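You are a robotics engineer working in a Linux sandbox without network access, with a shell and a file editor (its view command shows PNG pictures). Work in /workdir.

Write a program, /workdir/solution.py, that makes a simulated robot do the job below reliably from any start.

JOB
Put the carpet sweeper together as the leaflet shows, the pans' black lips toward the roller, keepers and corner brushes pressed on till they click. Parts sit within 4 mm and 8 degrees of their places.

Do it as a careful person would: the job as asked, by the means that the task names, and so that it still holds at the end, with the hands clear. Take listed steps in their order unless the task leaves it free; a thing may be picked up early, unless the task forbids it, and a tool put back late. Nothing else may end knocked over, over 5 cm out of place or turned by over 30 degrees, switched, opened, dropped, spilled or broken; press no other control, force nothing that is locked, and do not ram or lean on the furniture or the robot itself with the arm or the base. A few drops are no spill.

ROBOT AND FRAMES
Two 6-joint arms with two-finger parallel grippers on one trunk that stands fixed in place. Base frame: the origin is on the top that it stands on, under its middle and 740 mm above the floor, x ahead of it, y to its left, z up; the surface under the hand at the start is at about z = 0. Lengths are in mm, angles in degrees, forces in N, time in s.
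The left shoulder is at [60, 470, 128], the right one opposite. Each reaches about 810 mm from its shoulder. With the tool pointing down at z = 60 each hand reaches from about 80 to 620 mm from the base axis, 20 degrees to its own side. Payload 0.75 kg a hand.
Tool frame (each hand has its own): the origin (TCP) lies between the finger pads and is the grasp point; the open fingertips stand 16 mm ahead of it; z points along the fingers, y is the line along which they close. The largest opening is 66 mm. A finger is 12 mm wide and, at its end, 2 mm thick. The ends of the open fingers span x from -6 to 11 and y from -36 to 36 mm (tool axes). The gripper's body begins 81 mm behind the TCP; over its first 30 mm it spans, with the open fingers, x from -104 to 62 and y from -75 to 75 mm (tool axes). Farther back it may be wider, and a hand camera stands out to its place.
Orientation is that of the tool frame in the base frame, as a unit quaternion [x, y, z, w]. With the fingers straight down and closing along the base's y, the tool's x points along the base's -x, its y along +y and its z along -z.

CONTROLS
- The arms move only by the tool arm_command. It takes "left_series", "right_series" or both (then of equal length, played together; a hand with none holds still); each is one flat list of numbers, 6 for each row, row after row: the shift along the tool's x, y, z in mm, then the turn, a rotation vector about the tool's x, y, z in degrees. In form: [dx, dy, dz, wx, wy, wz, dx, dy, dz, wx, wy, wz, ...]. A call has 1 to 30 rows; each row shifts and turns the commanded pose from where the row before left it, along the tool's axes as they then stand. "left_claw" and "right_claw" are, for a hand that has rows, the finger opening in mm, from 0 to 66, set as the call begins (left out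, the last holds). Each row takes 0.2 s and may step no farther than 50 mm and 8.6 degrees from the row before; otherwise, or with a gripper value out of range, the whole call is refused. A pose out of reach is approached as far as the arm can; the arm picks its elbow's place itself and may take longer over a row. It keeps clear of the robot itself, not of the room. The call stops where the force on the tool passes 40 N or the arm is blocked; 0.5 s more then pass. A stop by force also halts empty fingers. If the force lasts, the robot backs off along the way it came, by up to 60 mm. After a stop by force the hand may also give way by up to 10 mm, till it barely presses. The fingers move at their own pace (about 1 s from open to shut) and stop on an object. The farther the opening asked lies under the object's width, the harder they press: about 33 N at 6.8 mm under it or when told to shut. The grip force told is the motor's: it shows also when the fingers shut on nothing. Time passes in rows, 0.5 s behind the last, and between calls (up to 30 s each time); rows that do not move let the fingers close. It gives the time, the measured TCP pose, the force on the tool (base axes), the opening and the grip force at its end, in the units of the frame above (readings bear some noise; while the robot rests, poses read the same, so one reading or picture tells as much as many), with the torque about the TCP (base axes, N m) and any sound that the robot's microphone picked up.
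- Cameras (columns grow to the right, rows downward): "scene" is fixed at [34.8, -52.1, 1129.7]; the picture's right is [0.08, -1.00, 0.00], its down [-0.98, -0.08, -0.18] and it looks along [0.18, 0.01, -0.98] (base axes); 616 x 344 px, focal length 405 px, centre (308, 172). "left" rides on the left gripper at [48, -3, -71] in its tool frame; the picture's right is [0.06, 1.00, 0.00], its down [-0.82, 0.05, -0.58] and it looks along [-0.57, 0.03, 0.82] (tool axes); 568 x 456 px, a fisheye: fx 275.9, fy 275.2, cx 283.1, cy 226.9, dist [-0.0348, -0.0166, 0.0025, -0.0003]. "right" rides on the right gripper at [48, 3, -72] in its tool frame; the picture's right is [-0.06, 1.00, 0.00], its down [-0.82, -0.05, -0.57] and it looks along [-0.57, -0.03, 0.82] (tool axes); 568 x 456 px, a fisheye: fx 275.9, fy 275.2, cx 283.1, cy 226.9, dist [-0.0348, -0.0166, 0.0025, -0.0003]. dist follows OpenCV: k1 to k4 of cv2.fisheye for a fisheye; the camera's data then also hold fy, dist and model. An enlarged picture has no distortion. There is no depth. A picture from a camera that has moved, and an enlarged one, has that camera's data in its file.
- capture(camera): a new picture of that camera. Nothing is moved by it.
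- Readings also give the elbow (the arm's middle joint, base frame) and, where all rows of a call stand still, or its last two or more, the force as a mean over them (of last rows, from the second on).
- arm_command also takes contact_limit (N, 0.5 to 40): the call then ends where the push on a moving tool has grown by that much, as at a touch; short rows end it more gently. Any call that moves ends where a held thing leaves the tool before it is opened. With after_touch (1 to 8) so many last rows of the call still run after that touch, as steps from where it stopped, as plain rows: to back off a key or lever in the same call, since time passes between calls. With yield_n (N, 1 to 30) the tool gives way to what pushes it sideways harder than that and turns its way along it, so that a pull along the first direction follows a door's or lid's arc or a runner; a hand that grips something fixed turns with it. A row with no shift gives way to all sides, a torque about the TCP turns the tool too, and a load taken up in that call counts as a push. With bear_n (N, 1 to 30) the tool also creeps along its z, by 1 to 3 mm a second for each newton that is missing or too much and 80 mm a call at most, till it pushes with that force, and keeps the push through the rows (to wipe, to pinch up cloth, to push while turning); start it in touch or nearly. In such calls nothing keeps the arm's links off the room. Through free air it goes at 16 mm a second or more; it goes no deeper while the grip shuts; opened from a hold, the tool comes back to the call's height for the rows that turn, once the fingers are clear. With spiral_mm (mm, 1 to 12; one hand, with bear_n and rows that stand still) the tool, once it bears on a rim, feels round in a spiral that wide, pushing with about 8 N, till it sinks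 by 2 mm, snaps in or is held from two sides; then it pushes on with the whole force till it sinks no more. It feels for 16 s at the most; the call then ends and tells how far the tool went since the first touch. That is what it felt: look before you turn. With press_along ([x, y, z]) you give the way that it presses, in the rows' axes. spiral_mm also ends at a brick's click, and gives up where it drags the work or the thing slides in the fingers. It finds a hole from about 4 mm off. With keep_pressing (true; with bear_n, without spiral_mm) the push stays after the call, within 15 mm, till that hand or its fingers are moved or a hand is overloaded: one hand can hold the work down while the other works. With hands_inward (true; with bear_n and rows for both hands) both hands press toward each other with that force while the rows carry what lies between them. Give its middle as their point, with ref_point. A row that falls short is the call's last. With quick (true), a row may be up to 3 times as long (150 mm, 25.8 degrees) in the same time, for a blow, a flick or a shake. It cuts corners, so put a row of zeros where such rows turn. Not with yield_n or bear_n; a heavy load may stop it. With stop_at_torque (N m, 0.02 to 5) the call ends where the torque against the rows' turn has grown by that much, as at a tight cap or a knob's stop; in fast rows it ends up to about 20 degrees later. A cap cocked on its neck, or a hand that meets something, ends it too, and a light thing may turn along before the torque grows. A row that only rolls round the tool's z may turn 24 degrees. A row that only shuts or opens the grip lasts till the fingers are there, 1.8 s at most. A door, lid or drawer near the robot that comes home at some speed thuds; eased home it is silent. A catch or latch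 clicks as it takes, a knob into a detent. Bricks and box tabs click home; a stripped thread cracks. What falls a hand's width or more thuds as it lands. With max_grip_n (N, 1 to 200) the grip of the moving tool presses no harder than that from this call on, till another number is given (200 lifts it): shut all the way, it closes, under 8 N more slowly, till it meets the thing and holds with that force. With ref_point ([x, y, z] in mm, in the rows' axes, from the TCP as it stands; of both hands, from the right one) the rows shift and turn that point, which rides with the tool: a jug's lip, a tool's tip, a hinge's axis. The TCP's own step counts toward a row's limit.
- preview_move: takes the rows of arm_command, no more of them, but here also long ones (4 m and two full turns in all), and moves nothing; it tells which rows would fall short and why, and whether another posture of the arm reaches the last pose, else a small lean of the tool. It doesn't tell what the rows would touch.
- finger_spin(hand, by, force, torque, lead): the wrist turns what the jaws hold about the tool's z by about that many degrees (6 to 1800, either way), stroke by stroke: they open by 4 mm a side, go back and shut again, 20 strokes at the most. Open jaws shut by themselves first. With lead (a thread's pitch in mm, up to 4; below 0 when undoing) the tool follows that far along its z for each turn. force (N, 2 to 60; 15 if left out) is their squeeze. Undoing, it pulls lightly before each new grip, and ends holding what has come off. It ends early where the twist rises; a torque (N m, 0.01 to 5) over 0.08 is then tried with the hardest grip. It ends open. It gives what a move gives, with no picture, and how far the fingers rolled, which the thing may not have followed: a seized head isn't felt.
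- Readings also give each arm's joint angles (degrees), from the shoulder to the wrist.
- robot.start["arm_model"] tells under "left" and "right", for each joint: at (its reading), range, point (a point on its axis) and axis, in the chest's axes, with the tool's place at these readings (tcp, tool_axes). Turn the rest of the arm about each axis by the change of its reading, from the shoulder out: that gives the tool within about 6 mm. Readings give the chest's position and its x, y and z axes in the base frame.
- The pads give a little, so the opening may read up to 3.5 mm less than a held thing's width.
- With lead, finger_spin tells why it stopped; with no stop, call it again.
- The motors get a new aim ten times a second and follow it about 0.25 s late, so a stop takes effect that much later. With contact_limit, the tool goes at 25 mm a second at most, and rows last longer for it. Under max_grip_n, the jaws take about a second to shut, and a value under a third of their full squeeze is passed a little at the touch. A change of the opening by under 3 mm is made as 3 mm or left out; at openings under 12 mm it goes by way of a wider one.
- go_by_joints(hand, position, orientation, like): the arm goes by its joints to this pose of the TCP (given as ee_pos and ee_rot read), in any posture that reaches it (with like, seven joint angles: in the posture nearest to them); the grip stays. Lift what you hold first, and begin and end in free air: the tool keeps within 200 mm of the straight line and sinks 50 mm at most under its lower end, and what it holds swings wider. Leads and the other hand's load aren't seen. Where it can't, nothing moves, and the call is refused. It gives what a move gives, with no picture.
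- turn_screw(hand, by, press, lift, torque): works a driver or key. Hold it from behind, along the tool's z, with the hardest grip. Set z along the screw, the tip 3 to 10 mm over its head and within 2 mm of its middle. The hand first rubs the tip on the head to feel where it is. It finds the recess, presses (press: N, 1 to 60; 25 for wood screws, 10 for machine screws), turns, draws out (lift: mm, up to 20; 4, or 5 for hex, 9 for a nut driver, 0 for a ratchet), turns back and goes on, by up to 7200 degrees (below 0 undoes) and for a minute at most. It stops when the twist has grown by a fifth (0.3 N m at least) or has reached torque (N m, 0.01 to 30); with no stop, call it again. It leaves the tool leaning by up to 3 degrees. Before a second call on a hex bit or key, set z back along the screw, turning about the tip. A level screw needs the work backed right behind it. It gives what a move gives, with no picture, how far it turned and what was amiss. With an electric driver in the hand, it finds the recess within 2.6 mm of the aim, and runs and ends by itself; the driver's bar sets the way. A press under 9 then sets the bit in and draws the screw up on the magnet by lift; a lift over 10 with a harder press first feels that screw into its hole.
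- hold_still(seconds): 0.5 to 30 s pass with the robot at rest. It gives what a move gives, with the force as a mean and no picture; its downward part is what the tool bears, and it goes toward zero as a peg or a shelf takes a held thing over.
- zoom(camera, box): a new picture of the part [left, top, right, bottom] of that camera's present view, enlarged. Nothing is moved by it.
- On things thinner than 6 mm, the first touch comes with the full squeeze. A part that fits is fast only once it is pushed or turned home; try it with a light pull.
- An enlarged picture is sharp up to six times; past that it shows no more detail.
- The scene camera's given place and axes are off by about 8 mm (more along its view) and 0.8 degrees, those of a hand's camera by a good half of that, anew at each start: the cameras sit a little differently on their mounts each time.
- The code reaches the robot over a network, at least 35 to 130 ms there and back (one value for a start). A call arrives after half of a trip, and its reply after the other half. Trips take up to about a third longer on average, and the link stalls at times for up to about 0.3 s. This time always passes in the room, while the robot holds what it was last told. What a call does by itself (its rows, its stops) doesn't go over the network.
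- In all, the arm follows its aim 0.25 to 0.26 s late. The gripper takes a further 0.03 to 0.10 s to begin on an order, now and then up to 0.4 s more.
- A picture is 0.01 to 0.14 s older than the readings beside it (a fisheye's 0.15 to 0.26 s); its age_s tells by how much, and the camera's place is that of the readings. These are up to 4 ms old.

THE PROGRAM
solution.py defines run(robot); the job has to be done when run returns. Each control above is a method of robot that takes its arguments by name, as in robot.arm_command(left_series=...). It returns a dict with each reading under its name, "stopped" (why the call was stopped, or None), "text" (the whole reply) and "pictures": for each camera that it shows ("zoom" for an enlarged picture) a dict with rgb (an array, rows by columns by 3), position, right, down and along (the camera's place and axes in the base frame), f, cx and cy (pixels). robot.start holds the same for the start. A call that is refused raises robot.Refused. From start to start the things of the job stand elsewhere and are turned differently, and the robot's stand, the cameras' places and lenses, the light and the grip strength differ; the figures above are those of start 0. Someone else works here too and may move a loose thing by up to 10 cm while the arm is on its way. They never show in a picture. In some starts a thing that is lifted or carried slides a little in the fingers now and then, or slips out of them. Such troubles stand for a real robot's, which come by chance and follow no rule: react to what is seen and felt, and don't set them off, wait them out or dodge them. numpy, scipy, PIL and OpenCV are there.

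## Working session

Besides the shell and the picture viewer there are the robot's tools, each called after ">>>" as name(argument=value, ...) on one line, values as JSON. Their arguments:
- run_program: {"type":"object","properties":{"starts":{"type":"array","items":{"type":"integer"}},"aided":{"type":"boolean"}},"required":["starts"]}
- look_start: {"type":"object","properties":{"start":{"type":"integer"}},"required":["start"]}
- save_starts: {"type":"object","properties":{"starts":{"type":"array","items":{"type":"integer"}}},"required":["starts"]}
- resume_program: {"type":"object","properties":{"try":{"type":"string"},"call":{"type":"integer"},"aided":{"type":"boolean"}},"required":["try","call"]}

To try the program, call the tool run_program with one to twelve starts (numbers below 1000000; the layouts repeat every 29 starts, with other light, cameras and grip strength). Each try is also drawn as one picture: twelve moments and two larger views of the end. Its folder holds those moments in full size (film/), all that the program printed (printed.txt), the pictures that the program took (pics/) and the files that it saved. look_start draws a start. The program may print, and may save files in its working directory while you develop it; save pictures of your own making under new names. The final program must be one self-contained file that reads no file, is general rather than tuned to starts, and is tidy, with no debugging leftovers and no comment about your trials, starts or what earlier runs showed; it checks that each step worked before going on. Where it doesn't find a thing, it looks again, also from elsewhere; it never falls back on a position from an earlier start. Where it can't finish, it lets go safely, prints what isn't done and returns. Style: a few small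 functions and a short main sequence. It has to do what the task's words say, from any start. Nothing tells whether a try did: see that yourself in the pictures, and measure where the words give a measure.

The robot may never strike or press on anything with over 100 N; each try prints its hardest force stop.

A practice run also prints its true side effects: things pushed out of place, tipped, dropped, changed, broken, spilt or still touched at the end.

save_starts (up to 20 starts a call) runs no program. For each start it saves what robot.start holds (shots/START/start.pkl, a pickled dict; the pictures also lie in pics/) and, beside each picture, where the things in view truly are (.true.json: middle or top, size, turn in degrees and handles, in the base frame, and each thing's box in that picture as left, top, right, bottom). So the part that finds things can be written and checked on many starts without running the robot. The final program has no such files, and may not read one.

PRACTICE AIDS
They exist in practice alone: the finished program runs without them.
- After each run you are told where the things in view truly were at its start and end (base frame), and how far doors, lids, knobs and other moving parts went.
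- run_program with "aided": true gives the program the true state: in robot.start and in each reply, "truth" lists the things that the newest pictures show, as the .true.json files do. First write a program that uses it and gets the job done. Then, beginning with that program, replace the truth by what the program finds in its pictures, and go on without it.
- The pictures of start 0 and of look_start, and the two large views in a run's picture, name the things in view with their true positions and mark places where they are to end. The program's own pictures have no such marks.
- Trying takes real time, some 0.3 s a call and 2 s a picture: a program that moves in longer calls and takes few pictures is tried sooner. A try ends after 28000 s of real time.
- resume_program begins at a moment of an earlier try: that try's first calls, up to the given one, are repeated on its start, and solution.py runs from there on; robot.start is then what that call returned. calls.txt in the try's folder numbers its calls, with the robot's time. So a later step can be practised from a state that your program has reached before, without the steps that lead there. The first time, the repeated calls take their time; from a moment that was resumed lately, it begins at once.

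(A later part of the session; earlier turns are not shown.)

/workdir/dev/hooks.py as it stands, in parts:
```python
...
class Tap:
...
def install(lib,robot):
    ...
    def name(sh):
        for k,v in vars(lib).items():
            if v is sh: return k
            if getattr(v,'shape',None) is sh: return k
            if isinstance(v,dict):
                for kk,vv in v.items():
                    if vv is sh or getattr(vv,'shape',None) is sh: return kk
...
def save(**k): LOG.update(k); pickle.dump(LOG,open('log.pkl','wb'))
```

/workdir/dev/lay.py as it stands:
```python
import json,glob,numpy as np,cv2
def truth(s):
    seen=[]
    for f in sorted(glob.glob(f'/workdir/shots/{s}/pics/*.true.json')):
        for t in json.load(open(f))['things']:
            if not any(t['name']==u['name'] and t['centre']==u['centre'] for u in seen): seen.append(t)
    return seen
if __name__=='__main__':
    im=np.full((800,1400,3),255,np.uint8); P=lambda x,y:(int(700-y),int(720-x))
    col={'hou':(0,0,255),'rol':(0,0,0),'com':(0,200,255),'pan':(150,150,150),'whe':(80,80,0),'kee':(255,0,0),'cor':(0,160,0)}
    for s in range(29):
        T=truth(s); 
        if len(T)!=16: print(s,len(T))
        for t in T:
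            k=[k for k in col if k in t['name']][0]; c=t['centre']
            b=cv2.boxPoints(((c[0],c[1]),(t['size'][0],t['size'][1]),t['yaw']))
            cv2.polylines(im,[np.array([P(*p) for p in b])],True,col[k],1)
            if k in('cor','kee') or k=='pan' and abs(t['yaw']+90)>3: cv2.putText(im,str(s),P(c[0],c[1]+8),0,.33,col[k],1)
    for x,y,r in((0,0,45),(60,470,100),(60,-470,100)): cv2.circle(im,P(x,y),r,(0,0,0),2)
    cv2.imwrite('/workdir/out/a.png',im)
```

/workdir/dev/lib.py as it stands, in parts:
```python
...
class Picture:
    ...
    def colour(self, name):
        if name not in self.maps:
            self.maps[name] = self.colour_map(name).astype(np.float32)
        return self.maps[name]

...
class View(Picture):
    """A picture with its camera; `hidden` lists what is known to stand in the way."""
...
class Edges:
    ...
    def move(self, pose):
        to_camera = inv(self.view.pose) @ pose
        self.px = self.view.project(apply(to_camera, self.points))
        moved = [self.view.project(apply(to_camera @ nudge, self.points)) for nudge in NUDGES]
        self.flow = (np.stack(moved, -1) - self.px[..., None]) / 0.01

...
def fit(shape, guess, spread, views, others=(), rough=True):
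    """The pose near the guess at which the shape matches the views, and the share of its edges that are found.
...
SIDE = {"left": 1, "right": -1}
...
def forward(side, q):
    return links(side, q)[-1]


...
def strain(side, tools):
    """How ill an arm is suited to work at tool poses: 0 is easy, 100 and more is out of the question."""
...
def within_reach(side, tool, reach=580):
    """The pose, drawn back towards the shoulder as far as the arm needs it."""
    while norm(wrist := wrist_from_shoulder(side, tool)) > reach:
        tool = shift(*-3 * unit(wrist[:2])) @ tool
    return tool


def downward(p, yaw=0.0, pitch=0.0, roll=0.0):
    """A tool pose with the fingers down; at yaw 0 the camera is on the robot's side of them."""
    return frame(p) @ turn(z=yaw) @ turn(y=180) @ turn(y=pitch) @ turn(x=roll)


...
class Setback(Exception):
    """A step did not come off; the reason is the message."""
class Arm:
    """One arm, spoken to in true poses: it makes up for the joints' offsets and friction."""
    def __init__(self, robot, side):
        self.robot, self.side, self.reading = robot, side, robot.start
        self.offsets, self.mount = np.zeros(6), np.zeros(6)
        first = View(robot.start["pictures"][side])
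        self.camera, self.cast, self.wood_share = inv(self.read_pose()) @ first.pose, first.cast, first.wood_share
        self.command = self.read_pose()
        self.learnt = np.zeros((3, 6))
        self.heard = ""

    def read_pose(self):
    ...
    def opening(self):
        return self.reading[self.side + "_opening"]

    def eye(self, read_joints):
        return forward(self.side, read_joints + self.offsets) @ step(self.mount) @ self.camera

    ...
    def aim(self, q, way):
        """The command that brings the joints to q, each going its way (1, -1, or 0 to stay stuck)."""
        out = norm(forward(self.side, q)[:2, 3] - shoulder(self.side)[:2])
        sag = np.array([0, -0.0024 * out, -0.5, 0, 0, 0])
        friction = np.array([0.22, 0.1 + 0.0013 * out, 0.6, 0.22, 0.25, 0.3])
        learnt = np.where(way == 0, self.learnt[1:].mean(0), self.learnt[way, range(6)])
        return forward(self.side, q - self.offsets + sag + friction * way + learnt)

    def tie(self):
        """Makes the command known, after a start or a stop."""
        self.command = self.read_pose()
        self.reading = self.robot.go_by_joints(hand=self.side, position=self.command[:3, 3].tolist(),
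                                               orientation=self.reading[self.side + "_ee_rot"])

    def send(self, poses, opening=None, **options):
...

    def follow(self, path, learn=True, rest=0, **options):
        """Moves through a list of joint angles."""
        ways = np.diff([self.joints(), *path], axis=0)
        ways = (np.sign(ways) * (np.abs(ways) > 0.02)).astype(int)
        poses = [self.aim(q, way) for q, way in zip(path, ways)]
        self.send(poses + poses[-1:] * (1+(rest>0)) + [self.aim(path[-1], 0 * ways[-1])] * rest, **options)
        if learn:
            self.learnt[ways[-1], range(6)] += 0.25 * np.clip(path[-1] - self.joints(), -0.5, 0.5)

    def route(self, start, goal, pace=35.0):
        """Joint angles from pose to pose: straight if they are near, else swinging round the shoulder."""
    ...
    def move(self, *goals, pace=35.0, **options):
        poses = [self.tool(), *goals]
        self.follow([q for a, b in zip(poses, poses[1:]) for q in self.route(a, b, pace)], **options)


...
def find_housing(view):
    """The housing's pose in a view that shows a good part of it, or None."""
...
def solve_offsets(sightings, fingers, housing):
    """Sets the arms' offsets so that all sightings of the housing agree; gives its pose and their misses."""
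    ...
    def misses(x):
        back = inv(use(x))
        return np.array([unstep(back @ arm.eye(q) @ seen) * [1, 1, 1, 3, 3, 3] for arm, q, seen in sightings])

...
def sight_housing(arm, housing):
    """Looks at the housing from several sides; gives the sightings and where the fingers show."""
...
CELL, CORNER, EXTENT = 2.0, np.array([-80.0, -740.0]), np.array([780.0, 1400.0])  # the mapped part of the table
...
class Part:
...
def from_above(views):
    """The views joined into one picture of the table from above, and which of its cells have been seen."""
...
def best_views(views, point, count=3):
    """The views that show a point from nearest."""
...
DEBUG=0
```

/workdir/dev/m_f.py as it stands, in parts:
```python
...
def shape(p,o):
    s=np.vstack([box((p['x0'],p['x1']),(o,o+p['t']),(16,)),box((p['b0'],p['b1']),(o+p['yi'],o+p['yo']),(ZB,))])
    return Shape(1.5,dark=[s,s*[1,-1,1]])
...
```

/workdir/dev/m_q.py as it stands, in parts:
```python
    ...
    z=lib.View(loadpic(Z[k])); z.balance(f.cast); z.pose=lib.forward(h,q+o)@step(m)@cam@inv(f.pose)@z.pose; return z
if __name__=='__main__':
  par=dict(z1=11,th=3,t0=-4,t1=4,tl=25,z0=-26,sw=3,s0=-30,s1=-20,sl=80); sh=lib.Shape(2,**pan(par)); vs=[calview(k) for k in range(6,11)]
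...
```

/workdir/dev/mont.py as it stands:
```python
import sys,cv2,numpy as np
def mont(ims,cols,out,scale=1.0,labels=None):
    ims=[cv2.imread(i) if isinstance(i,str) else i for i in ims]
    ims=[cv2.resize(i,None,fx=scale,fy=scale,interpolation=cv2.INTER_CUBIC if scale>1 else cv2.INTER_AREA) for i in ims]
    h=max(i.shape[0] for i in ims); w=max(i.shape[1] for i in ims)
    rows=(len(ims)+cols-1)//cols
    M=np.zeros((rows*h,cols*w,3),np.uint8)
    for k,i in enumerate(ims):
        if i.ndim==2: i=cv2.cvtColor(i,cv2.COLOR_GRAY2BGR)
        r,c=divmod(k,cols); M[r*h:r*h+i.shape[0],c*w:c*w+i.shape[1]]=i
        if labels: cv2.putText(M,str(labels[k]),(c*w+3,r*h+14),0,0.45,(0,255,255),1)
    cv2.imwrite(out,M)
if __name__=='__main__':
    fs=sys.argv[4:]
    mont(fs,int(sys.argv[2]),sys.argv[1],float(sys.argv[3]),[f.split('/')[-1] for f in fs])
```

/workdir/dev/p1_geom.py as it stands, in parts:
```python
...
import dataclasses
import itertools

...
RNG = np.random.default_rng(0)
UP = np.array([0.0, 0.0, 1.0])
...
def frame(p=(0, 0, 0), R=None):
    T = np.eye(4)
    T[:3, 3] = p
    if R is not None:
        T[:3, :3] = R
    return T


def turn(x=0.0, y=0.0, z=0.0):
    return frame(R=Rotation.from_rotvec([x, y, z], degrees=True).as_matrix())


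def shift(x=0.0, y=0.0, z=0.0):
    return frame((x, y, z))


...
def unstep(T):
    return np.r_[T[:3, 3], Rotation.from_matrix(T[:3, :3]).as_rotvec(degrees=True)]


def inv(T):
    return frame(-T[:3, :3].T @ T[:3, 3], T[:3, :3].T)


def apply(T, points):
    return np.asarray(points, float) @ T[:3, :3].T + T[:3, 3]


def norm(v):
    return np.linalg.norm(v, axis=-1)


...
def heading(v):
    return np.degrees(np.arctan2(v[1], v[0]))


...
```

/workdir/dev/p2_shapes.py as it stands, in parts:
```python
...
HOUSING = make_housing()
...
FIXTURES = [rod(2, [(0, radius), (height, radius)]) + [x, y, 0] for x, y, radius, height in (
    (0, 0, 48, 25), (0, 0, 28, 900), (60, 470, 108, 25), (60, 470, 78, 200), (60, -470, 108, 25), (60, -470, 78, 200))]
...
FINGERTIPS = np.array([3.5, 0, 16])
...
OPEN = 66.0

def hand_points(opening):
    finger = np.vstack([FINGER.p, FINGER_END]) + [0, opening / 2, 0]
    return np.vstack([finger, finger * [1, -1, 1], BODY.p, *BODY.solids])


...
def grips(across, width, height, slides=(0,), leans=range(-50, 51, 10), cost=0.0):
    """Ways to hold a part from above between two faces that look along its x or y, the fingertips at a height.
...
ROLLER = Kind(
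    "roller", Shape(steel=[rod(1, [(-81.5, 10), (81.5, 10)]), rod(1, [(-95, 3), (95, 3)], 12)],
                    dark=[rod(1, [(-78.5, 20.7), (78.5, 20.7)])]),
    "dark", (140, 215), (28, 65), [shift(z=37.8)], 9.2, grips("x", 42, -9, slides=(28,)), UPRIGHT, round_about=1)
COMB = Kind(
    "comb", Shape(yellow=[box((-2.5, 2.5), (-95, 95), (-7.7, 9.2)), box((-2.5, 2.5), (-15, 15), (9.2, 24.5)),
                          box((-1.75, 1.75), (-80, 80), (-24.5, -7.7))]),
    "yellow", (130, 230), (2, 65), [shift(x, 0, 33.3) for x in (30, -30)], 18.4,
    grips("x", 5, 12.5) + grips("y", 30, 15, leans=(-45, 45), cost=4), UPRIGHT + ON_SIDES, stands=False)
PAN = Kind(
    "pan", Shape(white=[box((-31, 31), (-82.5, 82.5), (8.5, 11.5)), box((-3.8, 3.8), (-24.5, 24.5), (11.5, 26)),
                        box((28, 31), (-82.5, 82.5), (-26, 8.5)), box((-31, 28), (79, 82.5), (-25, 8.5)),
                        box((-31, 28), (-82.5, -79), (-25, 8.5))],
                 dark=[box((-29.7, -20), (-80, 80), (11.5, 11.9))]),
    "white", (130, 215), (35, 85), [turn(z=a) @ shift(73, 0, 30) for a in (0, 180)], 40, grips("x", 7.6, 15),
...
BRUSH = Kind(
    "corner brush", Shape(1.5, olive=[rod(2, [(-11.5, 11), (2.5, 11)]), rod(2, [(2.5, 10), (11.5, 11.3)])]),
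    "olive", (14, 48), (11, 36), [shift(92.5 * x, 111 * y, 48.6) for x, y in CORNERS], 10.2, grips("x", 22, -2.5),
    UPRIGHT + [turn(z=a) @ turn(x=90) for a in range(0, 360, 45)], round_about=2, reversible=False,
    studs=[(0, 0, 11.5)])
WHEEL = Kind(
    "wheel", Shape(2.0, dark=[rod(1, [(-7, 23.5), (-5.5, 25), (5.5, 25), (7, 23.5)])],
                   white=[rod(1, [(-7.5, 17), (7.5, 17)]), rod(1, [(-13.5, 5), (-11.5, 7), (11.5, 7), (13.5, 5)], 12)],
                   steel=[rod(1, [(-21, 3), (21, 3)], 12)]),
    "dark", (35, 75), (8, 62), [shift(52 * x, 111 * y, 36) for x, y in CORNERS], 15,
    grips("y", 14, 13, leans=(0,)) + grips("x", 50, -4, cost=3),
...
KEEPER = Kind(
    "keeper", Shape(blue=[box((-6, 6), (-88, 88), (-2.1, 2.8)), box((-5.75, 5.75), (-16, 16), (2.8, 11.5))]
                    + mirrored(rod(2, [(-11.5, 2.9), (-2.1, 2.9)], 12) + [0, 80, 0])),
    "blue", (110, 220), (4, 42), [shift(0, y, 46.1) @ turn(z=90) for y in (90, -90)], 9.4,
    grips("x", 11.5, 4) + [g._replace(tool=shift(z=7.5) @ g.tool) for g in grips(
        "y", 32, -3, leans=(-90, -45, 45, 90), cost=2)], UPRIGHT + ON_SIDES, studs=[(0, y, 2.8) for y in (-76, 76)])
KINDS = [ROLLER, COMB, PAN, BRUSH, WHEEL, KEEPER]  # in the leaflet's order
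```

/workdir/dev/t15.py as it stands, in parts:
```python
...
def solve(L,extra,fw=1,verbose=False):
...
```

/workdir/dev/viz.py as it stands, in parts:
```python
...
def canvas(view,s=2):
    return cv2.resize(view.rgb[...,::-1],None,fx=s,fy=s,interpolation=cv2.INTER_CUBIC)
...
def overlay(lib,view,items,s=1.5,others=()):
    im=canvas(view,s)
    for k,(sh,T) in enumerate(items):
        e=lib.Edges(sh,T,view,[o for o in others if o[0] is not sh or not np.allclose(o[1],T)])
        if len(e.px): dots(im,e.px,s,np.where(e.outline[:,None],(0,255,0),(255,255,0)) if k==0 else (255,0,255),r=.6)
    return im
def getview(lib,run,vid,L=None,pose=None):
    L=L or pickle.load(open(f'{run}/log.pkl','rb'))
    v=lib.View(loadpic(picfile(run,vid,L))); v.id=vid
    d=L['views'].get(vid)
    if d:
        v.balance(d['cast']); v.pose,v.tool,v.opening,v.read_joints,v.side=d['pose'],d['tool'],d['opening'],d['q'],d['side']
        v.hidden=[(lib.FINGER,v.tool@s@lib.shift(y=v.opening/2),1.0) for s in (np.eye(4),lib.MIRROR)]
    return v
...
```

View /workdir/out/a.png

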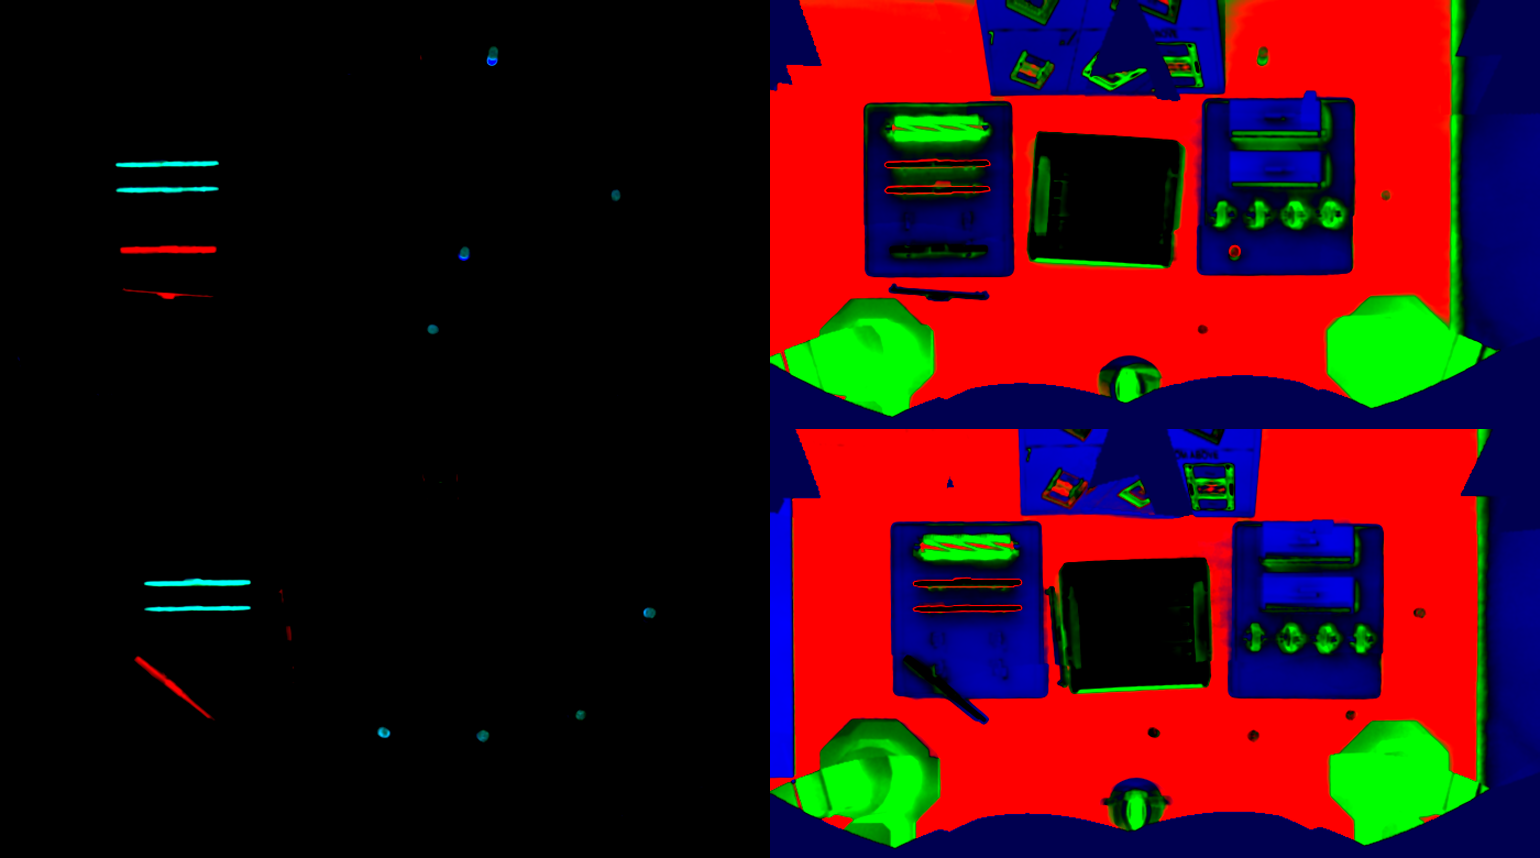

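```bash
cd /workdir; python3 - <<'E'
s=open('dev/p5_arm.py').read()
s=s.replace("self.send(poses + poses[-1:] * (1+(rest>0)) + [self.aim(path[-1], 0 * ways[-1])] * rest, **options)",
"self.send(poses + poses[-1:] * (1 + rest) + [self.aim(path[-1], 0 * ways[-1])] * rest, **options)")
s=s.replace("learn=True, rest=0,","learn=True, rest=False,")
s=s.replace("""        self.heard = ""
""","")
s+='''
    def settle(self, goal, point, tolerance=0.5):
        """Brings a point of the hand to where the goal has it, in small steps of the wrist, which sticks least."""
        def miss(q):
            tool = forward(self.side, q)
            return np.r_[apply(goal, point) - apply(tool, point), 1.6 * unstep(goal @ inv(tool))[5]]

        for _ in range(7):
            q = self.joints()
            error = miss(q)
            level = abs(error[2]) < 2 * tolerance
            if level and max(norm(error[:2]), abs(error[3])) < tolerance:
                return
            if norm(error) > 4:
                self.move(goal, rest=True)
                continue
            joints, rows = ([3, 4, 5], [0, 1, 3]) if level else ([1, 3, 4, 5], [0, 1, 2, 3])
            effect = np.array([(error - miss(q + 0.1 * np.eye(6)[j]))[rows] / 0.1 for j in joints])
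            change = np.linalg.solve(effect @ effect.T + 0.05 * np.eye(len(joints)), effect @ error[rows])
            q[joints] += change * (np.abs(change) * norm(effect) > 0.3)
            self.follow([q], rest=True)

    def set_fingers(self, opening):
        self.send([self.command], opening)

    def press(self, force, **options):
        """Bears down with a force; tells whether something clicked."""
        down = self.command[:3, :3].T @ -UP
        self.send([self.command] * 10, bear_n=force, press_along=down.tolist(), **options)
        return "click" in self.reading["text"]
'''
open('dev/p5_arm.py','w').write(s)
E
cat > dev/p8_plan.py <<'E'


# ---------------------------------------------------------------- choosing grips and ways

class Relief:
    """How high things stand over each square millimetre of the table, and within three margins round it."""

    MARGINS = ((1, 100.0), (3, 1.0), (8, 0.4))  # each with the cost of coming that near

    def __init__(self, solids, back):
        heights, self.back = np.zeros(EXTENT.astype(int), np.float32), back
        slices = [(z, points[points[:, 2] > z - 1]) for points in solids for z in np.unique(points[:, 2].round())]
        for z, points in sorted(slices, key=lambda piece: piece[0]):
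            outline = cv2.convexHull((8 * (points[:, :2] - CORNER))[:, ::-1].astype(np.int32))
            cv2.fillConvexPoly(heights, outline, z, shift=3)
        discs = (cv2.getStructuringElement(cv2.MORPH_ELLIPSE, (2 * m - 1,) * 2) for m, _ in self.MARGINS)
        self.heights = [cv2.dilate(heights, disc) + min(m, 2) - 1 for disc, (m, _) in zip(discs, self.MARGINS)]

    def crowding(self, points):
        """The cost of having clouds of points where they are; far out it counts on the leaflet and a wall."""
        x, y, z = np.moveaxis(points, -1, 0)
        cell = tuple(np.moveaxis((points[..., :2] - CORNER).round().clip(0, EXTENT - 1).astype(int), -1, 0))
        near = sum(cost * (z < heights[cell]).any(-1) for heights, (_, cost) in zip(self.heights, self.MARGINS))
        return near + np.maximum(np.maximum(x - 0.6 * z - self.back, np.abs(y) - 560), 0).max(-1) / 25


def efforts(kind, pose, relief, gap):
    """For each arm and grip, what it costs to hold the part at this pose, and with which of the part's turns."""
    tools = pose @ kind.turns[:, None] @ np.array([grip.tool for grip in kind.grips])
    tilt = np.degrees(np.arccos(-tools[..., 2, 2].clip(-1, 1)))
    camera_height = tools[..., 2, :3] @ [48, 0, -71]
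    cost = (tilt / 30) ** 2 + 100 * (tilt > 53) + (86 - camera_height) / 50 + [grip.cost for grip in kind.grips]
    cost += 100 * (np.abs(tools[..., 2, 1]) > 0.13)
    for i, j in np.argwhere(cost < 100):
        cost[i, j] += relief.crowding(apply(tools[i, j], hand_points(kind.grips[j].width + 2 * gap)))
    cost = np.array([cost + strain(side, tools) for side in SIDE])
    return cost.min(1), cost.argmin(1)


def free_spots(kind, relief, wood, count=24):
    """Poses for a part on bare table that both arms may reach, the roomiest first."""
    bare = wood & (relief.heights[0][::int(CELL), ::int(CELL)] < 2)
    room = CELL * cv2.distanceTransform(bare.astype(np.uint8), cv2.DIST_L2, 5)
    spots = []
    for rest, yaw in itertools.product(kind.rests[not kind.stands:3], range(0, 180, 30)):
        places = RNG.uniform([90, -220], [280, 220], (150, 2))
        outline = apply(turn(z=yaw) @ rest, kind.shape.p[::5])[:, :2]
        free = room[tuple(((places[:, None] + outline - CORNER) / CELL).astype(int).T)].min(0)
        worth = np.minimum(free, 45) - np.abs(places[:, 1]) / 6 - 100 * (free < 12)
        spots += [(worth[i], shift(*places[i]) @ turn(z=yaw) @ rest) for i in np.argsort(-worth)[:2] if free[i] >= 12]
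    return [pose for _, pose in sorted(spots, key=lambda spot: -spot[0])[:count]]


Leg = collections.namedtuple("Leg", "side part grip width goal final")
REGRIP = 4.0  # the cost of putting a part down on the way


def plan(bench, kind, seat, parts):
    """The first leg of the easiest way to bring one of the parts to a seat, by way of the table if need be."""
    target = bench.housing @ kind.seats[seat]
    starts = [efforts(kind, part.pose, bench.relief(part), GAP) for part in parts]
    goals, ends = [target], [efforts(kind, target, bench.relief(*parts[:len(parts) == 1]), GAP / 2)]

    def links(rows):
        return np.array([[a + b for b, _ in ends] for a, _ in rows])

    if links(starts).min() > REGRIP + 1:
        relief = bench.relief()
        goals += free_spots(kind, relief, bench.wood)
        ends += [efforts(kind, spot, relief, GAP) for spot in goals[1:]]
    between = links(ends).min((2, 3)) + REGRIP
    onward = np.r_[0, between[1:, 0]]
    onward = np.minimum(onward, (between + onward).min(1))
    total = links(starts) + onward[:, None, None]
    i, j, arm, g = np.unravel_index(total.argmin(), total.shape)
    if total.min() >= 100:
        raise Setback(f"no way to bring the {kind.name} to its place")
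    first, last = kind.turns[starts[i][1][arm, g]], kind.turns[ends[j][1][arm, g]]
    if DEBUG: print(' plan', list(SIDE)[arm], g, 'cost', round(starts[i][0][arm,g],1), round(ends[j][0][arm,g],1), round(onward[j],1), 'to', unstep(goals[j]).round())
    return Leg(list(SIDE)[arm], parts[i], first @ kind.grips[g].tool, kind.grips[g].width, goals[j] @ last @ inv(first),
               j == 0)
E
cat > dev/p9_job.py <<'E'


# ---------------------------------------------------------------- the work

GAP, SAFE = 6.0, 165.0  # room between an open finger and the part; the height at which the hands travel
HOME = {side: downward([300, 470 * sign, 240]) for side, sign in SIDE.items()}
LOOKOUTS = [(420, 450, 280), (400, 200, 260), (160, 130, 280), (150, 220, 280), (240, 450, 290)]


class Bench:
    """What is known of the things on the table, and the arms that work on them."""

    def __init__(self, robot):
        self.robot, self.arms = robot, {side: Arm(robot, side) for side in SIDE}
        self.housing, self.parts, self.wood = None, [], None

    def things(self, *left_out):
        return [(HOUSING, self.housing, 0.3)] + [(p.kind.shape, p.pose, 1.0) for p in self.parts if p not in left_out]

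    def relief(self, *left_out):
        solids = [apply(pose, points) for shape, pose, _ in self.things(*left_out) for points in shape.solids]
        return Relief(solids + FIXTURES, self.housing[0, 3] + 150)

    def use(self, side):
        """Gives an arm, with the other one out of its way."""
        for other, arm in self.arms.items():
            if other != side and norm(unstep(inv(HOME[other]) @ arm.tool())) > 30:
                self.travel(arm, HOME[other])
        return self.arms.get(side)

    def travel(self, arm, goal, load=np.zeros((0, 3)), **options):
        """Goes up, across and down; by way of the free middle of the arm's side if the direct way is tight."""
        def lifted(pose):
            return within_reach(arm.side, shift(z=max(SAFE - pose[2, 3], 0)) @ pose)

        def tightness(poses):
            path = [q for a, b in zip(poses, poses[1:]) for q in arm.route(a, b)]
            return max(relief.crowding(apply(forward(arm.side, q), points)) for q in path)

        relief, points = self.relief(), np.vstack([hand_points(OPEN), load])
        up, over = lifted(arm.tool()), lifted(goal)
        middle = [frame([260, 230 * SIDE[arm.side], 210], pose[:3, :3]) for pose in (up, over)]
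        way = min([[up, over], [up, middle[0], over], [up, middle[1], over], [up, *middle, over]],
                  key=lambda poses: tightness(poses) + 0.1 * len(poses))
        arm.move(*way, goal, **options)

    def follow_housing(self, view, rough=True):
        """Corrects the housing's pose, and with it that of the fitted parts, by a hand's view."""
        spread = [5, 5, 3, 0.7, 0.7, 2] if rough else [2, 2, 2, 0.4, 0.4, 0.7]
        pose, share = fit(HOUSING, self.housing, spread, [view], self.things()[1:], rough)
        if DEBUG: print('  housing', round(share,2), unstep(inv(self.housing)@pose).round(1))
        if share < 0.5:
            raise Setback("the housing is not where it was")
        self.move_housing(pose)

    def move_housing(self, pose):
        for part in self.parts:
            if part.seat is not None:
                part.pose = pose @ inv(self.housing) @ part.pose
        self.housing = pose


def calibrate(bench):
    """Finds the housing and learns from it how far the arms' readings are off."""
    for arm in bench.arms.values():
        arm.tie()
        arm.move(within_reach(arm.side, shift(z=max(200 - arm.tool()[2, 3], 0)) @ arm.tool()), HOME[arm.side])
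    housing = find_housing(View(bench.robot.capture(camera="scene")["pictures"]["scene"]))
    housing = shift(*housing[:2, 3]) @ turn(z=heading(housing[:2, 0]))
    sightings, fingers = [], {}
    for arm in bench.arms.values():
        seen, fingers[arm] = sight_housing(arm, housing)
        sightings += seen
        arm.move(HOME[arm.side])
    bench.housing, misses = solve_offsets(sightings, fingers, housing)
    if DEBUG: print('cal', misses.round(1))


def survey(bench):
    views = []
    for side, sign in SIDE.items():
        arm = bench.use(side)
        for x, y, z in LOOKOUTS:
            arm.move(downward([x, sign * y, z]))
            views.append(arm.look())
    top, seen = from_above(views)
    bench.wood = seen & (top.colour("wood") > 0.5)
    return views


def pick(bench, arm, leg):
    """Takes the part and lifts it; gives its pose in the hand."""
    part, kind, views = leg.part, leg.part.kind, []

    def look(*spread, rough):
        views.append(arm.look())
        guess = part.pose
        part.pose, share = fit(kind.shape, guess, kind.spread(guess, *spread), views, bench.things(part), rough)
        if DEBUG: print('  part', round(share,2), unstep(inv(guess)@part.pose).round(1))
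        if share < 0.35:
            raise Setback(f"the {kind.name} is not where it was")

    bench.travel(arm, within_reach(arm.side, part.pose @ leg.grip @ shift(15, 0, -100)), opening=OPEN)
    look(6, 4, 1, 4, rough=True)
    arm.move(part.pose @ leg.grip @ shift(z=-60), opening=leg.width + 2 * GAP)
    arm.move(part.pose @ leg.grip, pace=12, rest=True)
    look(1.5, 1.5, 0.5, 0.7, rough=False)
    arm.settle(part.pose @ leg.grip, FINGERTIPS)
    held = inv(arm.tool()) @ part.pose
    arm.set_fingers(0)
    if DEBUG: print('  grip', arm.opening(), arm.reading[arm.side+'_grasp_force'], unstep(inv(held@leg.grip)).round(1))
    if abs(arm.opening() + 1.5 - leg.width) > 4:
        raise Setback(f"the fingers missed the {kind.name}")
    arm.move(shift(z=45) @ arm.tool(), pace=10)
    return held


def check_hold(bench, arm, leg, held, *spread, rough=False):
    """Looks at the held part, and at the housing if it is to go there; gives its pose in the hand."""
    part, view = leg.part, arm.look()
    if arm.opening() < leg.width - 4:
        raise Setback(f"the {part.kind.name} slipped out of the fingers")
    guess = view.tool @ held
    part.pose, share = fit(part.kind.shape, guess, part.kind.spread(guess, *spread), [view], bench.things(part), rough)
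    if DEBUG: print('  held', round(share,2), unstep(inv(guess)@part.pose).round(1), arm.opening())
    if leg.final:
        bench.follow_housing(view, rough)
    return inv(view.tool) @ part.pose


def place(bench, arm, leg, held):
    part, kind = leg.part, leg.part.kind
    relative, depth = inv(bench.housing) @ leg.goal, kind.depth if leg.final else 0

    def goal(height):
        return shift(z=height) @ (bench.housing @ relative if leg.final else leg.goal) @ inv(held)

    bench.travel(arm, within_reach(arm.side, goal(60)), apply(held, kind.shape.p[::10]))
    held = check_hold(bench, arm, leg, held, 1, 1, 1, 0.5, rough=True)
    arm.move(goal(depth + 4), pace=10, rest=True)
    held = check_hold(bench, arm, leg, held, 0.5, 0.5, 0.5, 0.3)
    arm.settle(goal(depth + 3), held[:3, 3])
    if DEBUG: print('  hover', unstep(inv(goal(0)@held)@arm.tool()@held).round(1))
    arm.move(shift(z=goal(-2)[2, 3] - arm.tool()[2, 3]) @ arm.tool(), pace=4, learn=False)
    if DEBUG: print('  down', unstep(inv(goal(0)@held)@arm.tool()@held).round(1), arm.reading[arm.side+'_force'], arm.reading.get('sound'))
    if leg.final and kind.studs:
        click = arm.press(25)
        if DEBUG: print('  press', click, unstep(inv(goal(0)@held)@arm.tool()@held).round(1), arm.reading['text'][:300] if not click else '')
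        arm.tie()
    held = check_hold(bench, arm, leg, held, 1, 1, 1, 0.5)
    if DEBUG: print('  seat', unstep(inv(goal(0)@held)@part.pose).round(1))
    arm.set_fingers(max(leg.width + GAP, 12))
    arm.move(arm.tool() @ shift(z=-30), pace=10)
    arm.move(within_reach(arm.side, arm.tool() @ shift(10, 0, -55)), opening=OPEN)
    view = arm.look()
    if leg.final:
        bench.follow_housing(view)
    part.pose, share = fit(kind.shape, goal(0) @ held, kind.spread(leg.goal, 2, 3, 2, 2), [view], bench.things(part))
    if DEBUG: print('  left', round(share,2), unstep(inv(goal(0)@held)@part.pose).round(1))
E
cat > dev/aid.py <<'E'
from lib import *
NAMES={'roller':ROLLER,'comb':COMB,'pan':PAN,'corner':BRUSH,'wheel':WHEEL,'keeper':KEEPER}
def kind_of(t): return next((k for n,k in NAMES.items() if n in t['name']),None)
def aided_parts(bench,truth,views):
    h=[t for t in truth if 'housing' in t['name']][0]; corr=bench.housing@inv(shift(*h['centre'][:2])@turn(z=h['yaw']+90))
    for t in truth:
        k=kind_of(t)
        if k:
            T=corr@shift(*t['centre'])@turn(z={KEEPER:t['yaw'],BRUSH:0}.get(k,t['yaw']+90))
            T,q=fit(k.shape,T,k.spread(T,4,2,.5,2),best_views(views,T[:3,3])); bench.parts.append(Part(k,T))
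E
cat > solution.py <<'E'
import sys; sys.path.insert(0,'/workdir/dev')
import hooks,lib,aid,traceback
from lib import *
lib.DEBUG=1
def run(robot):
    robot=hooks.install(lib,robot); bench=Bench(robot)
    try:
        calibrate(bench); views=survey(bench); aid.aided_parts(bench,robot.start['truth'],views)
        for kind in KINDS:
            for seat in range(len(kind.seats)):
                for k in range(3):
                    print(kind.name,seat,robot.n)
                    leg=plan(bench,kind,seat,[p for p in bench.parts if p.kind is kind and p.seat is None])
                    arm=bench.use(leg.side); held=pick(bench,arm,leg); place(bench,arm,leg,held)
                    if leg.final: leg.part.seat=seat; break
        bench.use(None)
    except Exception: traceback.print_exc()
    hooks.save(H=bench.housing,arms={h:(a.offsets,a.mount,a.camera) for h,a in bench.arms.items()})
E
sed -i 's/^def hand_points/@functools.cache\ndef hand_points/' dev/p2_shapes.py; sed -i 's/^import itertools/import functools\nimport itertools/' dev/p1_geom.py
cat > dev/t19.py <<'E'
# offline planning over all layouts
import lib,aid,time,sys
from lib import *
from lay import truth
np.set_printoptions(precision=1,suppress=True,linewidth=200)
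for s in map(int,sys.argv[1:]):
    b=Bench.__new__(Bench); T=truth(s); h=[t for t in T if 'housing' in t['name']][0]; b.housing=shift(*h['centre'][:2])@turn(z=h['yaw']+90); b.parts=[]
    b.wood=np.ones((EXTENT/CELL).astype(int),bool); r=[t for t in T if 'roller' in t['name']][0]['centre']
    for y0 in (r[1]-135,r[1]-750): b.wood[int((r[0]-270+80)/2):,int((y0+740)/2):int((y0+1010)/2)]=0
    for t in T:
        k=aid.kind_of(t)
        if k: b.parts.append(Part(k,shift(*t['centre'])@turn(z={KEEPER:t['yaw'],BRUSH:0}.get(k,t['yaw']+90))))
        if k is KEEPER and t['centre'][2]<8: b.parts[-1].pose=b.parts[-1].pose@turn(y=90*(1 if s==3 else -1))
    t0=time.time(); out=[]
    for kind in KINDS:
        out.append('| '+kind.name[:2])
        for seat in range(len(kind.seats)):
            for k in range(4):
                try: leg=plan(b,kind,seat,[p for p in b.parts if p.kind is kind and p.seat is None])
                except Setback as e: out.append('FAIL'); break
                tl=[round(np.degrees(np.arccos(-min(1,max(-1,(P@leg.grip)[2,2]))))) for P in (leg.part.pose,leg.goal)]
                leg.part.pose=leg.goal; out.append(f"{leg.side[0].upper()}{tl[0] if tl[0]==tl[1] else '%d/%d'%tuple(tl)}"+('' if leg.final else '>'))
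                if leg.final: leg.part.seat=seat; break
    print(s,' '.join(out).replace('> ','>'),round(time.time()-t0))
E
cd dev; ./build.sh; export OMP_NUM_THREADS=1 OPENBLAS_NUM_THREADS=1; python3 t19.py 0 1 2 3 5 11 13 24 28
```

```text
0 | ro L20 | co L20 L10 | pa R20 R10 | co R10 R40 R10 R30 | wh R0 R0>L0/15 R0 R0>L0 | ke L10 R40 2
1 | ro L0 | co L10 L10 | pa R30 R10 | co R10 L40 R10 R30 | wh R0/15 R0>L0 R0 R0>L0 | ke L0 L10>R10 2
2 | ro L0 | co L20 L10 | pa R20 R0 | co R10 L40 R10 R20 | wh R0 R0>L0 R0 R0>L0 | ke L10 L10>R10 2
3 | ro L0 | co L20 L10 | pa R20 R10 | co R10 R40 R10 R20 | wh R0 R0>L0 R0 R0>L0 | ke L10 FAIL 2
5 | ro L0 | co L20 L10 | pa R20 R10 | co R10 L20 R10 R20 | wh R0 R0>L0 R0 R0>L0 | ke L10 L10>R10 2
11 | ro L20 | co L40 L30 | pa R10 R10 | co R10 R20 R20 R20 | wh R0 R0/15 R0 R0/15 | ke L20 R40 1
13 | ro L30 | co L40 L30 | pa R10 R10 | co R10 R30 R10 R20 | wh R0 R0/30 R0 R0/15 | ke R10 R30 1
24 | ro L20 | co L30 L30 | pa R10 R10 | co R10 R20 R20 R20 | wh R0 R0/15 R15/0 R15 | ke L20 L10>R10 2
28 | ro L10 | co L10 L10 | pa R30 R20 | co R10 L20 R10 R40 | wh R0/15 R0>L0 R0 R0>L0 | ke L10 L45 2
```

>>> run_program(starts=[1], aided=true)

```text
start 1: the program ran to its end; ended at 239 s after 149 calls; force stops 0; side effects: cs pan0 is still touched; picture: runs/017_start1/film.png
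truly, at the start (base frame, mm): carpet sweeper housing middle [341.0, 15.0, 24.0], turned -89.0 degrees; brush roller middle [460.0, 321.0, 29.0], turned -93.0 degrees; sweeper comb middle [395.0, 324.0, 31.0], turned -93.0 degrees; dust pan middle [475.0, -310.0, 30.0], turned -90.0 degrees; sweeper wheel middle [309.0, -214.0, 31.0], turned -90.0 degrees; sweeper wheel middle [309.0, -278.0, 31.0], turned -90.0 degrees; sweeper comb middle [350.0, 326.0, 31.0], turned -93.0 degrees; dust pan middle [388.0, -310.0, 30.0], turned -90.0 degrees; sweeper wheel middle [309.0, -342.0, 31.0], turned -90.0 degrees; sweeper wheel middle [309.0, -406.0, 31.0], turned -90.0 degrees; axle keeper middle [549.0, 315.0, 14.0], turned -152.0 degrees; corner brush middle [192.0, -102.0, 12.0], turned 31.0 degrees; corner brush middle [172.0, -286.0, 12.0], turned 175.0 degrees; axle keeper middle [109.0, -34.0, 12.0], turned 8.0 degrees; corner brush middle [118.0, -192.0, 12.0], turned -124.0 degrees; corner brush middle [225.0, -214.0, 16.0], turned -71.0 degrees
truly, at the end (base frame, mm): carpet sweeper housing middle [341.0, 15.0, 24.0], turned -89.0 degrees; brush roller middle [341.0, 17.0, 38.0], turned 91.0 degrees; sweeper comb middle [311.0, 14.0, 35.0], turned -89.0 degrees; dust pan middle [477.0, -308.0, 30.0], turned -90.0 degrees; sweeper wheel middle [309.0, -213.0, 31.0], turned -90.0 degrees; sweeper wheel middle [309.0, -277.0, 31.0], turned -90.0 degrees; sweeper comb middle [371.0, 14.0, 35.0], turned -89.0 degrees; dust pan middle [389.0, -309.0, 30.0], turned -90.0 degrees; sweeper wheel middle [309.0, -341.0, 31.0], turned -90.0 degrees; sweeper wheel middle [309.0, -405.0, 31.0], turned -90.0 degrees; axle keeper middle [549.0, 315.0, 14.0], turned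 -152.0 degrees; corner brush middle [192.0, -102.0, 12.0], turned 31.0 degrees; corner brush middle [172.0, -286.0, 12.0], turned 175.0 degrees; axle keeper middle [109.0, -34.0, 12.0], turned 8.0 degrees; corner brush middle [118.0, -192.0, 12.0], turned -124.0 degrees; corner brush middle [226.0, -214.0, 16.0], turned -70.0 degrees

  housing 0.91 [-0.   0.1 -0.2  0.  -0.3  0. ]
  held 0.47 [-0.1 -0.4 -0.3 -0.4  0.   0. ] 39.3
  housing 0.93 [-0.  -0.1  0.6 -0.   0.  -0. ]
  hover [ 0.8 -0.7 11.5 -0.1 -0.7 -0.1]
  down [-3.3 -2.3 -2.3 -0.2 -0.3  0.2] [1.6, -0.6, 0.4] None
  held 0.46 [ 0.   0.6  0.3 -0.4 -0.   0.1] 39.2
  housing 0.93 [-0.2  0.2 -0.1  0.   0.1 -0. ]
  seat [-1.8 -1.7 -1.8 -0.5 -0.4  0.2]
  housing 0.93 [ 0.4  0.1  0.1 -0.1 -0.   0. ]
  left 0.61 [ 0.6 -1.1  4.4  1.  -0.   0.6]
comb 0 83
 plan left 6 cost 0.3 1.0 0.0 to [369.  16.  34.  -0.  -0.   1.]
  part 0.99 [ 1.7 -0.2  1.2 -0.1  0.5 -0. ]
  part 0.98 [ 0.3  1.6 -1.6 -0.1  0.1  0. ]
  grip 3.8 32.5 [ 0.   0.5 -0.2 -0.4  0.2 -0.2]
  held 0.99 [-0.8 -1.3  0.7 -0.3  0.8  0.3] 3.8
  housing 0.92 [ 0.   0.1 -0.5 -0.2  0.5 -0. ]
  held 0.99 [-0.  -0.1  0.3 -0.1  0.1 -0. ] 3.8
  housing 0.98 [ 1.  -1.4  0.6 -0.1 -0.2 -0.1]
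  hover [-0.3  0.1 20.8 -0.2 -0.2 -0.1]
  down [ 0.   0.   0.5 -0.2 -0.1  0. ] [0.3, -0.6, 6.9] None
  held 0.99 [-0.  -0.2  0.6 -0.3  0.2 -0. ] 3.8
  housing 0.97 [-0.9  1.1 -0.2  0.2  0.2 -0. ]
  seat [ 0.5  0.3  1.4 -0.7 -0.4  0.1]
  housing 0.93 [-0.   0.1  0.4 -0.1 -0.   0.1]
  left 0.99 [ 0.6 -0.4  2.1 -1.1  0.2  0. ]
comb 1 110
 plan left 6 cost 0.3 0.7 0.0 to [310.  15.  34.  -0.   0.   1.]
  part 0.99 [-0.8 -1.9  3.6 -0.5  0.4 -0.1]
  part 0.73 [ 0.4 -0.2  0.2 -0.2 -0.1 -0.4]
  grip 3.8 33.0 [ 0.3 -0.3 -0.5  0.2  0.3  0.1]
  held 0.99 [ 0.4 -1.1  0.5 -0.3 -0.   0.4] 3.8
  housing 0.97 [ 0.2  0.5 -0.9  0.   0.1  0.1]
  held 0.99 [ 0.  -0.2  0.1  0.  -0.   0. ] 3.8
  housing 0.92 [-0.   0.2  0.6  0.   0.1 -0.1]
  hover [-0.  -0.4 21.2 -0.6 -0.4 -0.1]
  down [ 0.6 -1.8  1.4 -0.9 -0.7  0.3] [-0.4, 1.2, 12.8] None
  held 0.99 [-0.1 -0.1  0.4  0.1  0.1 -0.1] 3.8
  housing 0.99 [ 0.2 -0.2 -0.5  0.  -0.1  0.1]
  seat [ 0.3 -0.1  2.2 -0.8 -0.6  0. ]
  housing 0.94 [-0.4 -0.   0.4 -0.  -0.   0. ]
  left 0.99 [ 0.5 -0.1  2.1 -1.1 -0.1 -0. ]
pan 0 135
 plan right 19 cost 1.0 1.2 0.0 to [413.  17.  30.  -0.   0.   1.]
  part 0.52 [11.3  0.1 -1.6  0.1 -0.2  0.2]
  part 0.49 [ 0.1  0.  -0.4 -0.1 -0.1 -0.1]
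  grip 0.0 25.2 [  2.7   5.8 -13.5  -1.8   0.4  -0. ]
Traceback (most recent call last):
  File "solution.py", line 14, in run
    arm=bench.use(leg.side); held=pick(bench,arm,leg); place(bench,arm,leg,held)
                                  ~~~~^^^^^^^^^^^^^^^
  File "/workdir/dev/lib.py", line 1064, in pick
    raise Setback(f"the fingers missed the {kind.name}")
lib.Setback: the fingers missed the pan
```

```bash
cd /workdir; cat > dev/fits.py <<'E'
# usage: fits.py RUN n1 n2 ... [-s scale] [-c cols] : overlays of the fits made right after those call numbers (a:b for a range)
import lib,sys,glob
from lib import *
from viz import *
def shape_of(n): return getattr(lib,n) if n=='HOUSING' else getattr(lib,n).shape if n else None
def view_of(run,L,rec):
    vid,pose,tool,op,cast=rec; v=getview(lib,run,vid,L); v.pose=pose; return v
if __name__=='__main__':
    a=sys.argv[1:]; s=1.;c=3;crop=300
    for k in('-s','-c','-h'):
        if k in a:
            i=a.index(k); val=float(a[i+1]); del a[i:i+2]
            if k=='-s': s=val
            elif k=='-h': crop=int(val)
            else: c=int(val)
    run=glob.glob('/workdir/runs/'+a[0].replace('_','_start') if '_' in a[0] else '/workdir/runs/'+a[0]+'*')[0]; L=pickle.load(open(run+'/log.pkl','rb')); ims=[];lab=[]
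    ns=[n for x in a[1:] for n in(range(int(x.split(':')[0]),int(x.split(':')[1])+1) if ':' in x else [int(x)])]
    for n in ns:
        fs=[f for f in L['fits'] if f['n']==n and f['shape']]
        if not fs:
            for vid in [v for v in L['views'] if int(v.split('_')[0])==n]: ims.append(canvas(getview(lib,run,vid,L),s)[:int(crop*s)]); lab.append(vid)
            continue
        v=view_of(run,L,fs[-1]['views'][-1]); fs=fs[-3:]
        ims.append(overlay(lib,v,[(shape_of(f['shape']),f['pose']) for f in sorted(fs,key=lambda f:f['shape']=='HOUSING')],s,[(shape_of(f['shape']),f['pose'],1) for f in fs[-2:]])[:int(crop*s)]); lab.append(f"{n} "+' '.join(f"{f['shape'][:3]} {f['share']:.2f}" for f in fs))
    mont(ims,c,'/workdir/out/a.png',1,lab)
E
head -20 runs/017_start1/printed.txt; export OMP_NUM_THREADS=1 OPENBLAS_NUM_THREADS=1; python3 dev/fits.py 017 57:106 136:149
```

```text
cal [0.9 0.9 1.6 1.4 0.7 0.9 0.8 0.9 1.  0.4 0.7 0.4 0.8 0.9]
roller 0 56
 plan left 5 cost 0.3 0.5 0.0 to [339.  15.  38.   0.   0.   1.]
  part 0.62 [ 0.2  0.5 -4.7 -1.5 -0.   0.5]
  part 0.5 [ 0.1 -0.3  0.4 -0.4 -0.  -0.1]
  grip 39.3 33.0 [-0.4 -0.   0.3 -0.2  0.4  0.2]
  held 0.43 [-3.4 -1.1  1.4 -0.9 -0.   1.1] 39.3
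  housing 0.91 [-0.   0.1 -0.2  0.  -0.3  0. ]
  held 0.47 [-0.1 -0.4 -0.3 -0.4  0.   0. ] 39.3
  housing 0.93 [-0.  -0.1  0.6 -0.   0.  -0. ]
  hover [ 0.8 -0.7 11.5 -0.1 -0.7 -0.1]
  down [-3.3 -2.3 -2.3 -0.2 -0.3  0.2] [1.6, -0.6, 0.4] None
  held 0.46 [ 0.   0.6  0.3 -0.4 -0.   0.1] 39.2
  housing 0.93 [-0.2  0.2 -0.1  0.   0.1 -0. ]
  seat [-1.8 -1.7 -1.8 -0.5 -0.4  0.2]
  housing 0.93 [ 0.4  0.1  0.1 -0.1 -0.   0. ]
  left 0.61 [ 0.6 -1.1  4.4  1.  -0.   0.6]
comb 0 83
 plan left 6 cost 0.3 1.0 0.0 to [369.  16.  34.  -0.  -0.   1.]
  part 0.99 [ 1.7 -0.2  1.2 -0.1  0.5 -0. ]
```

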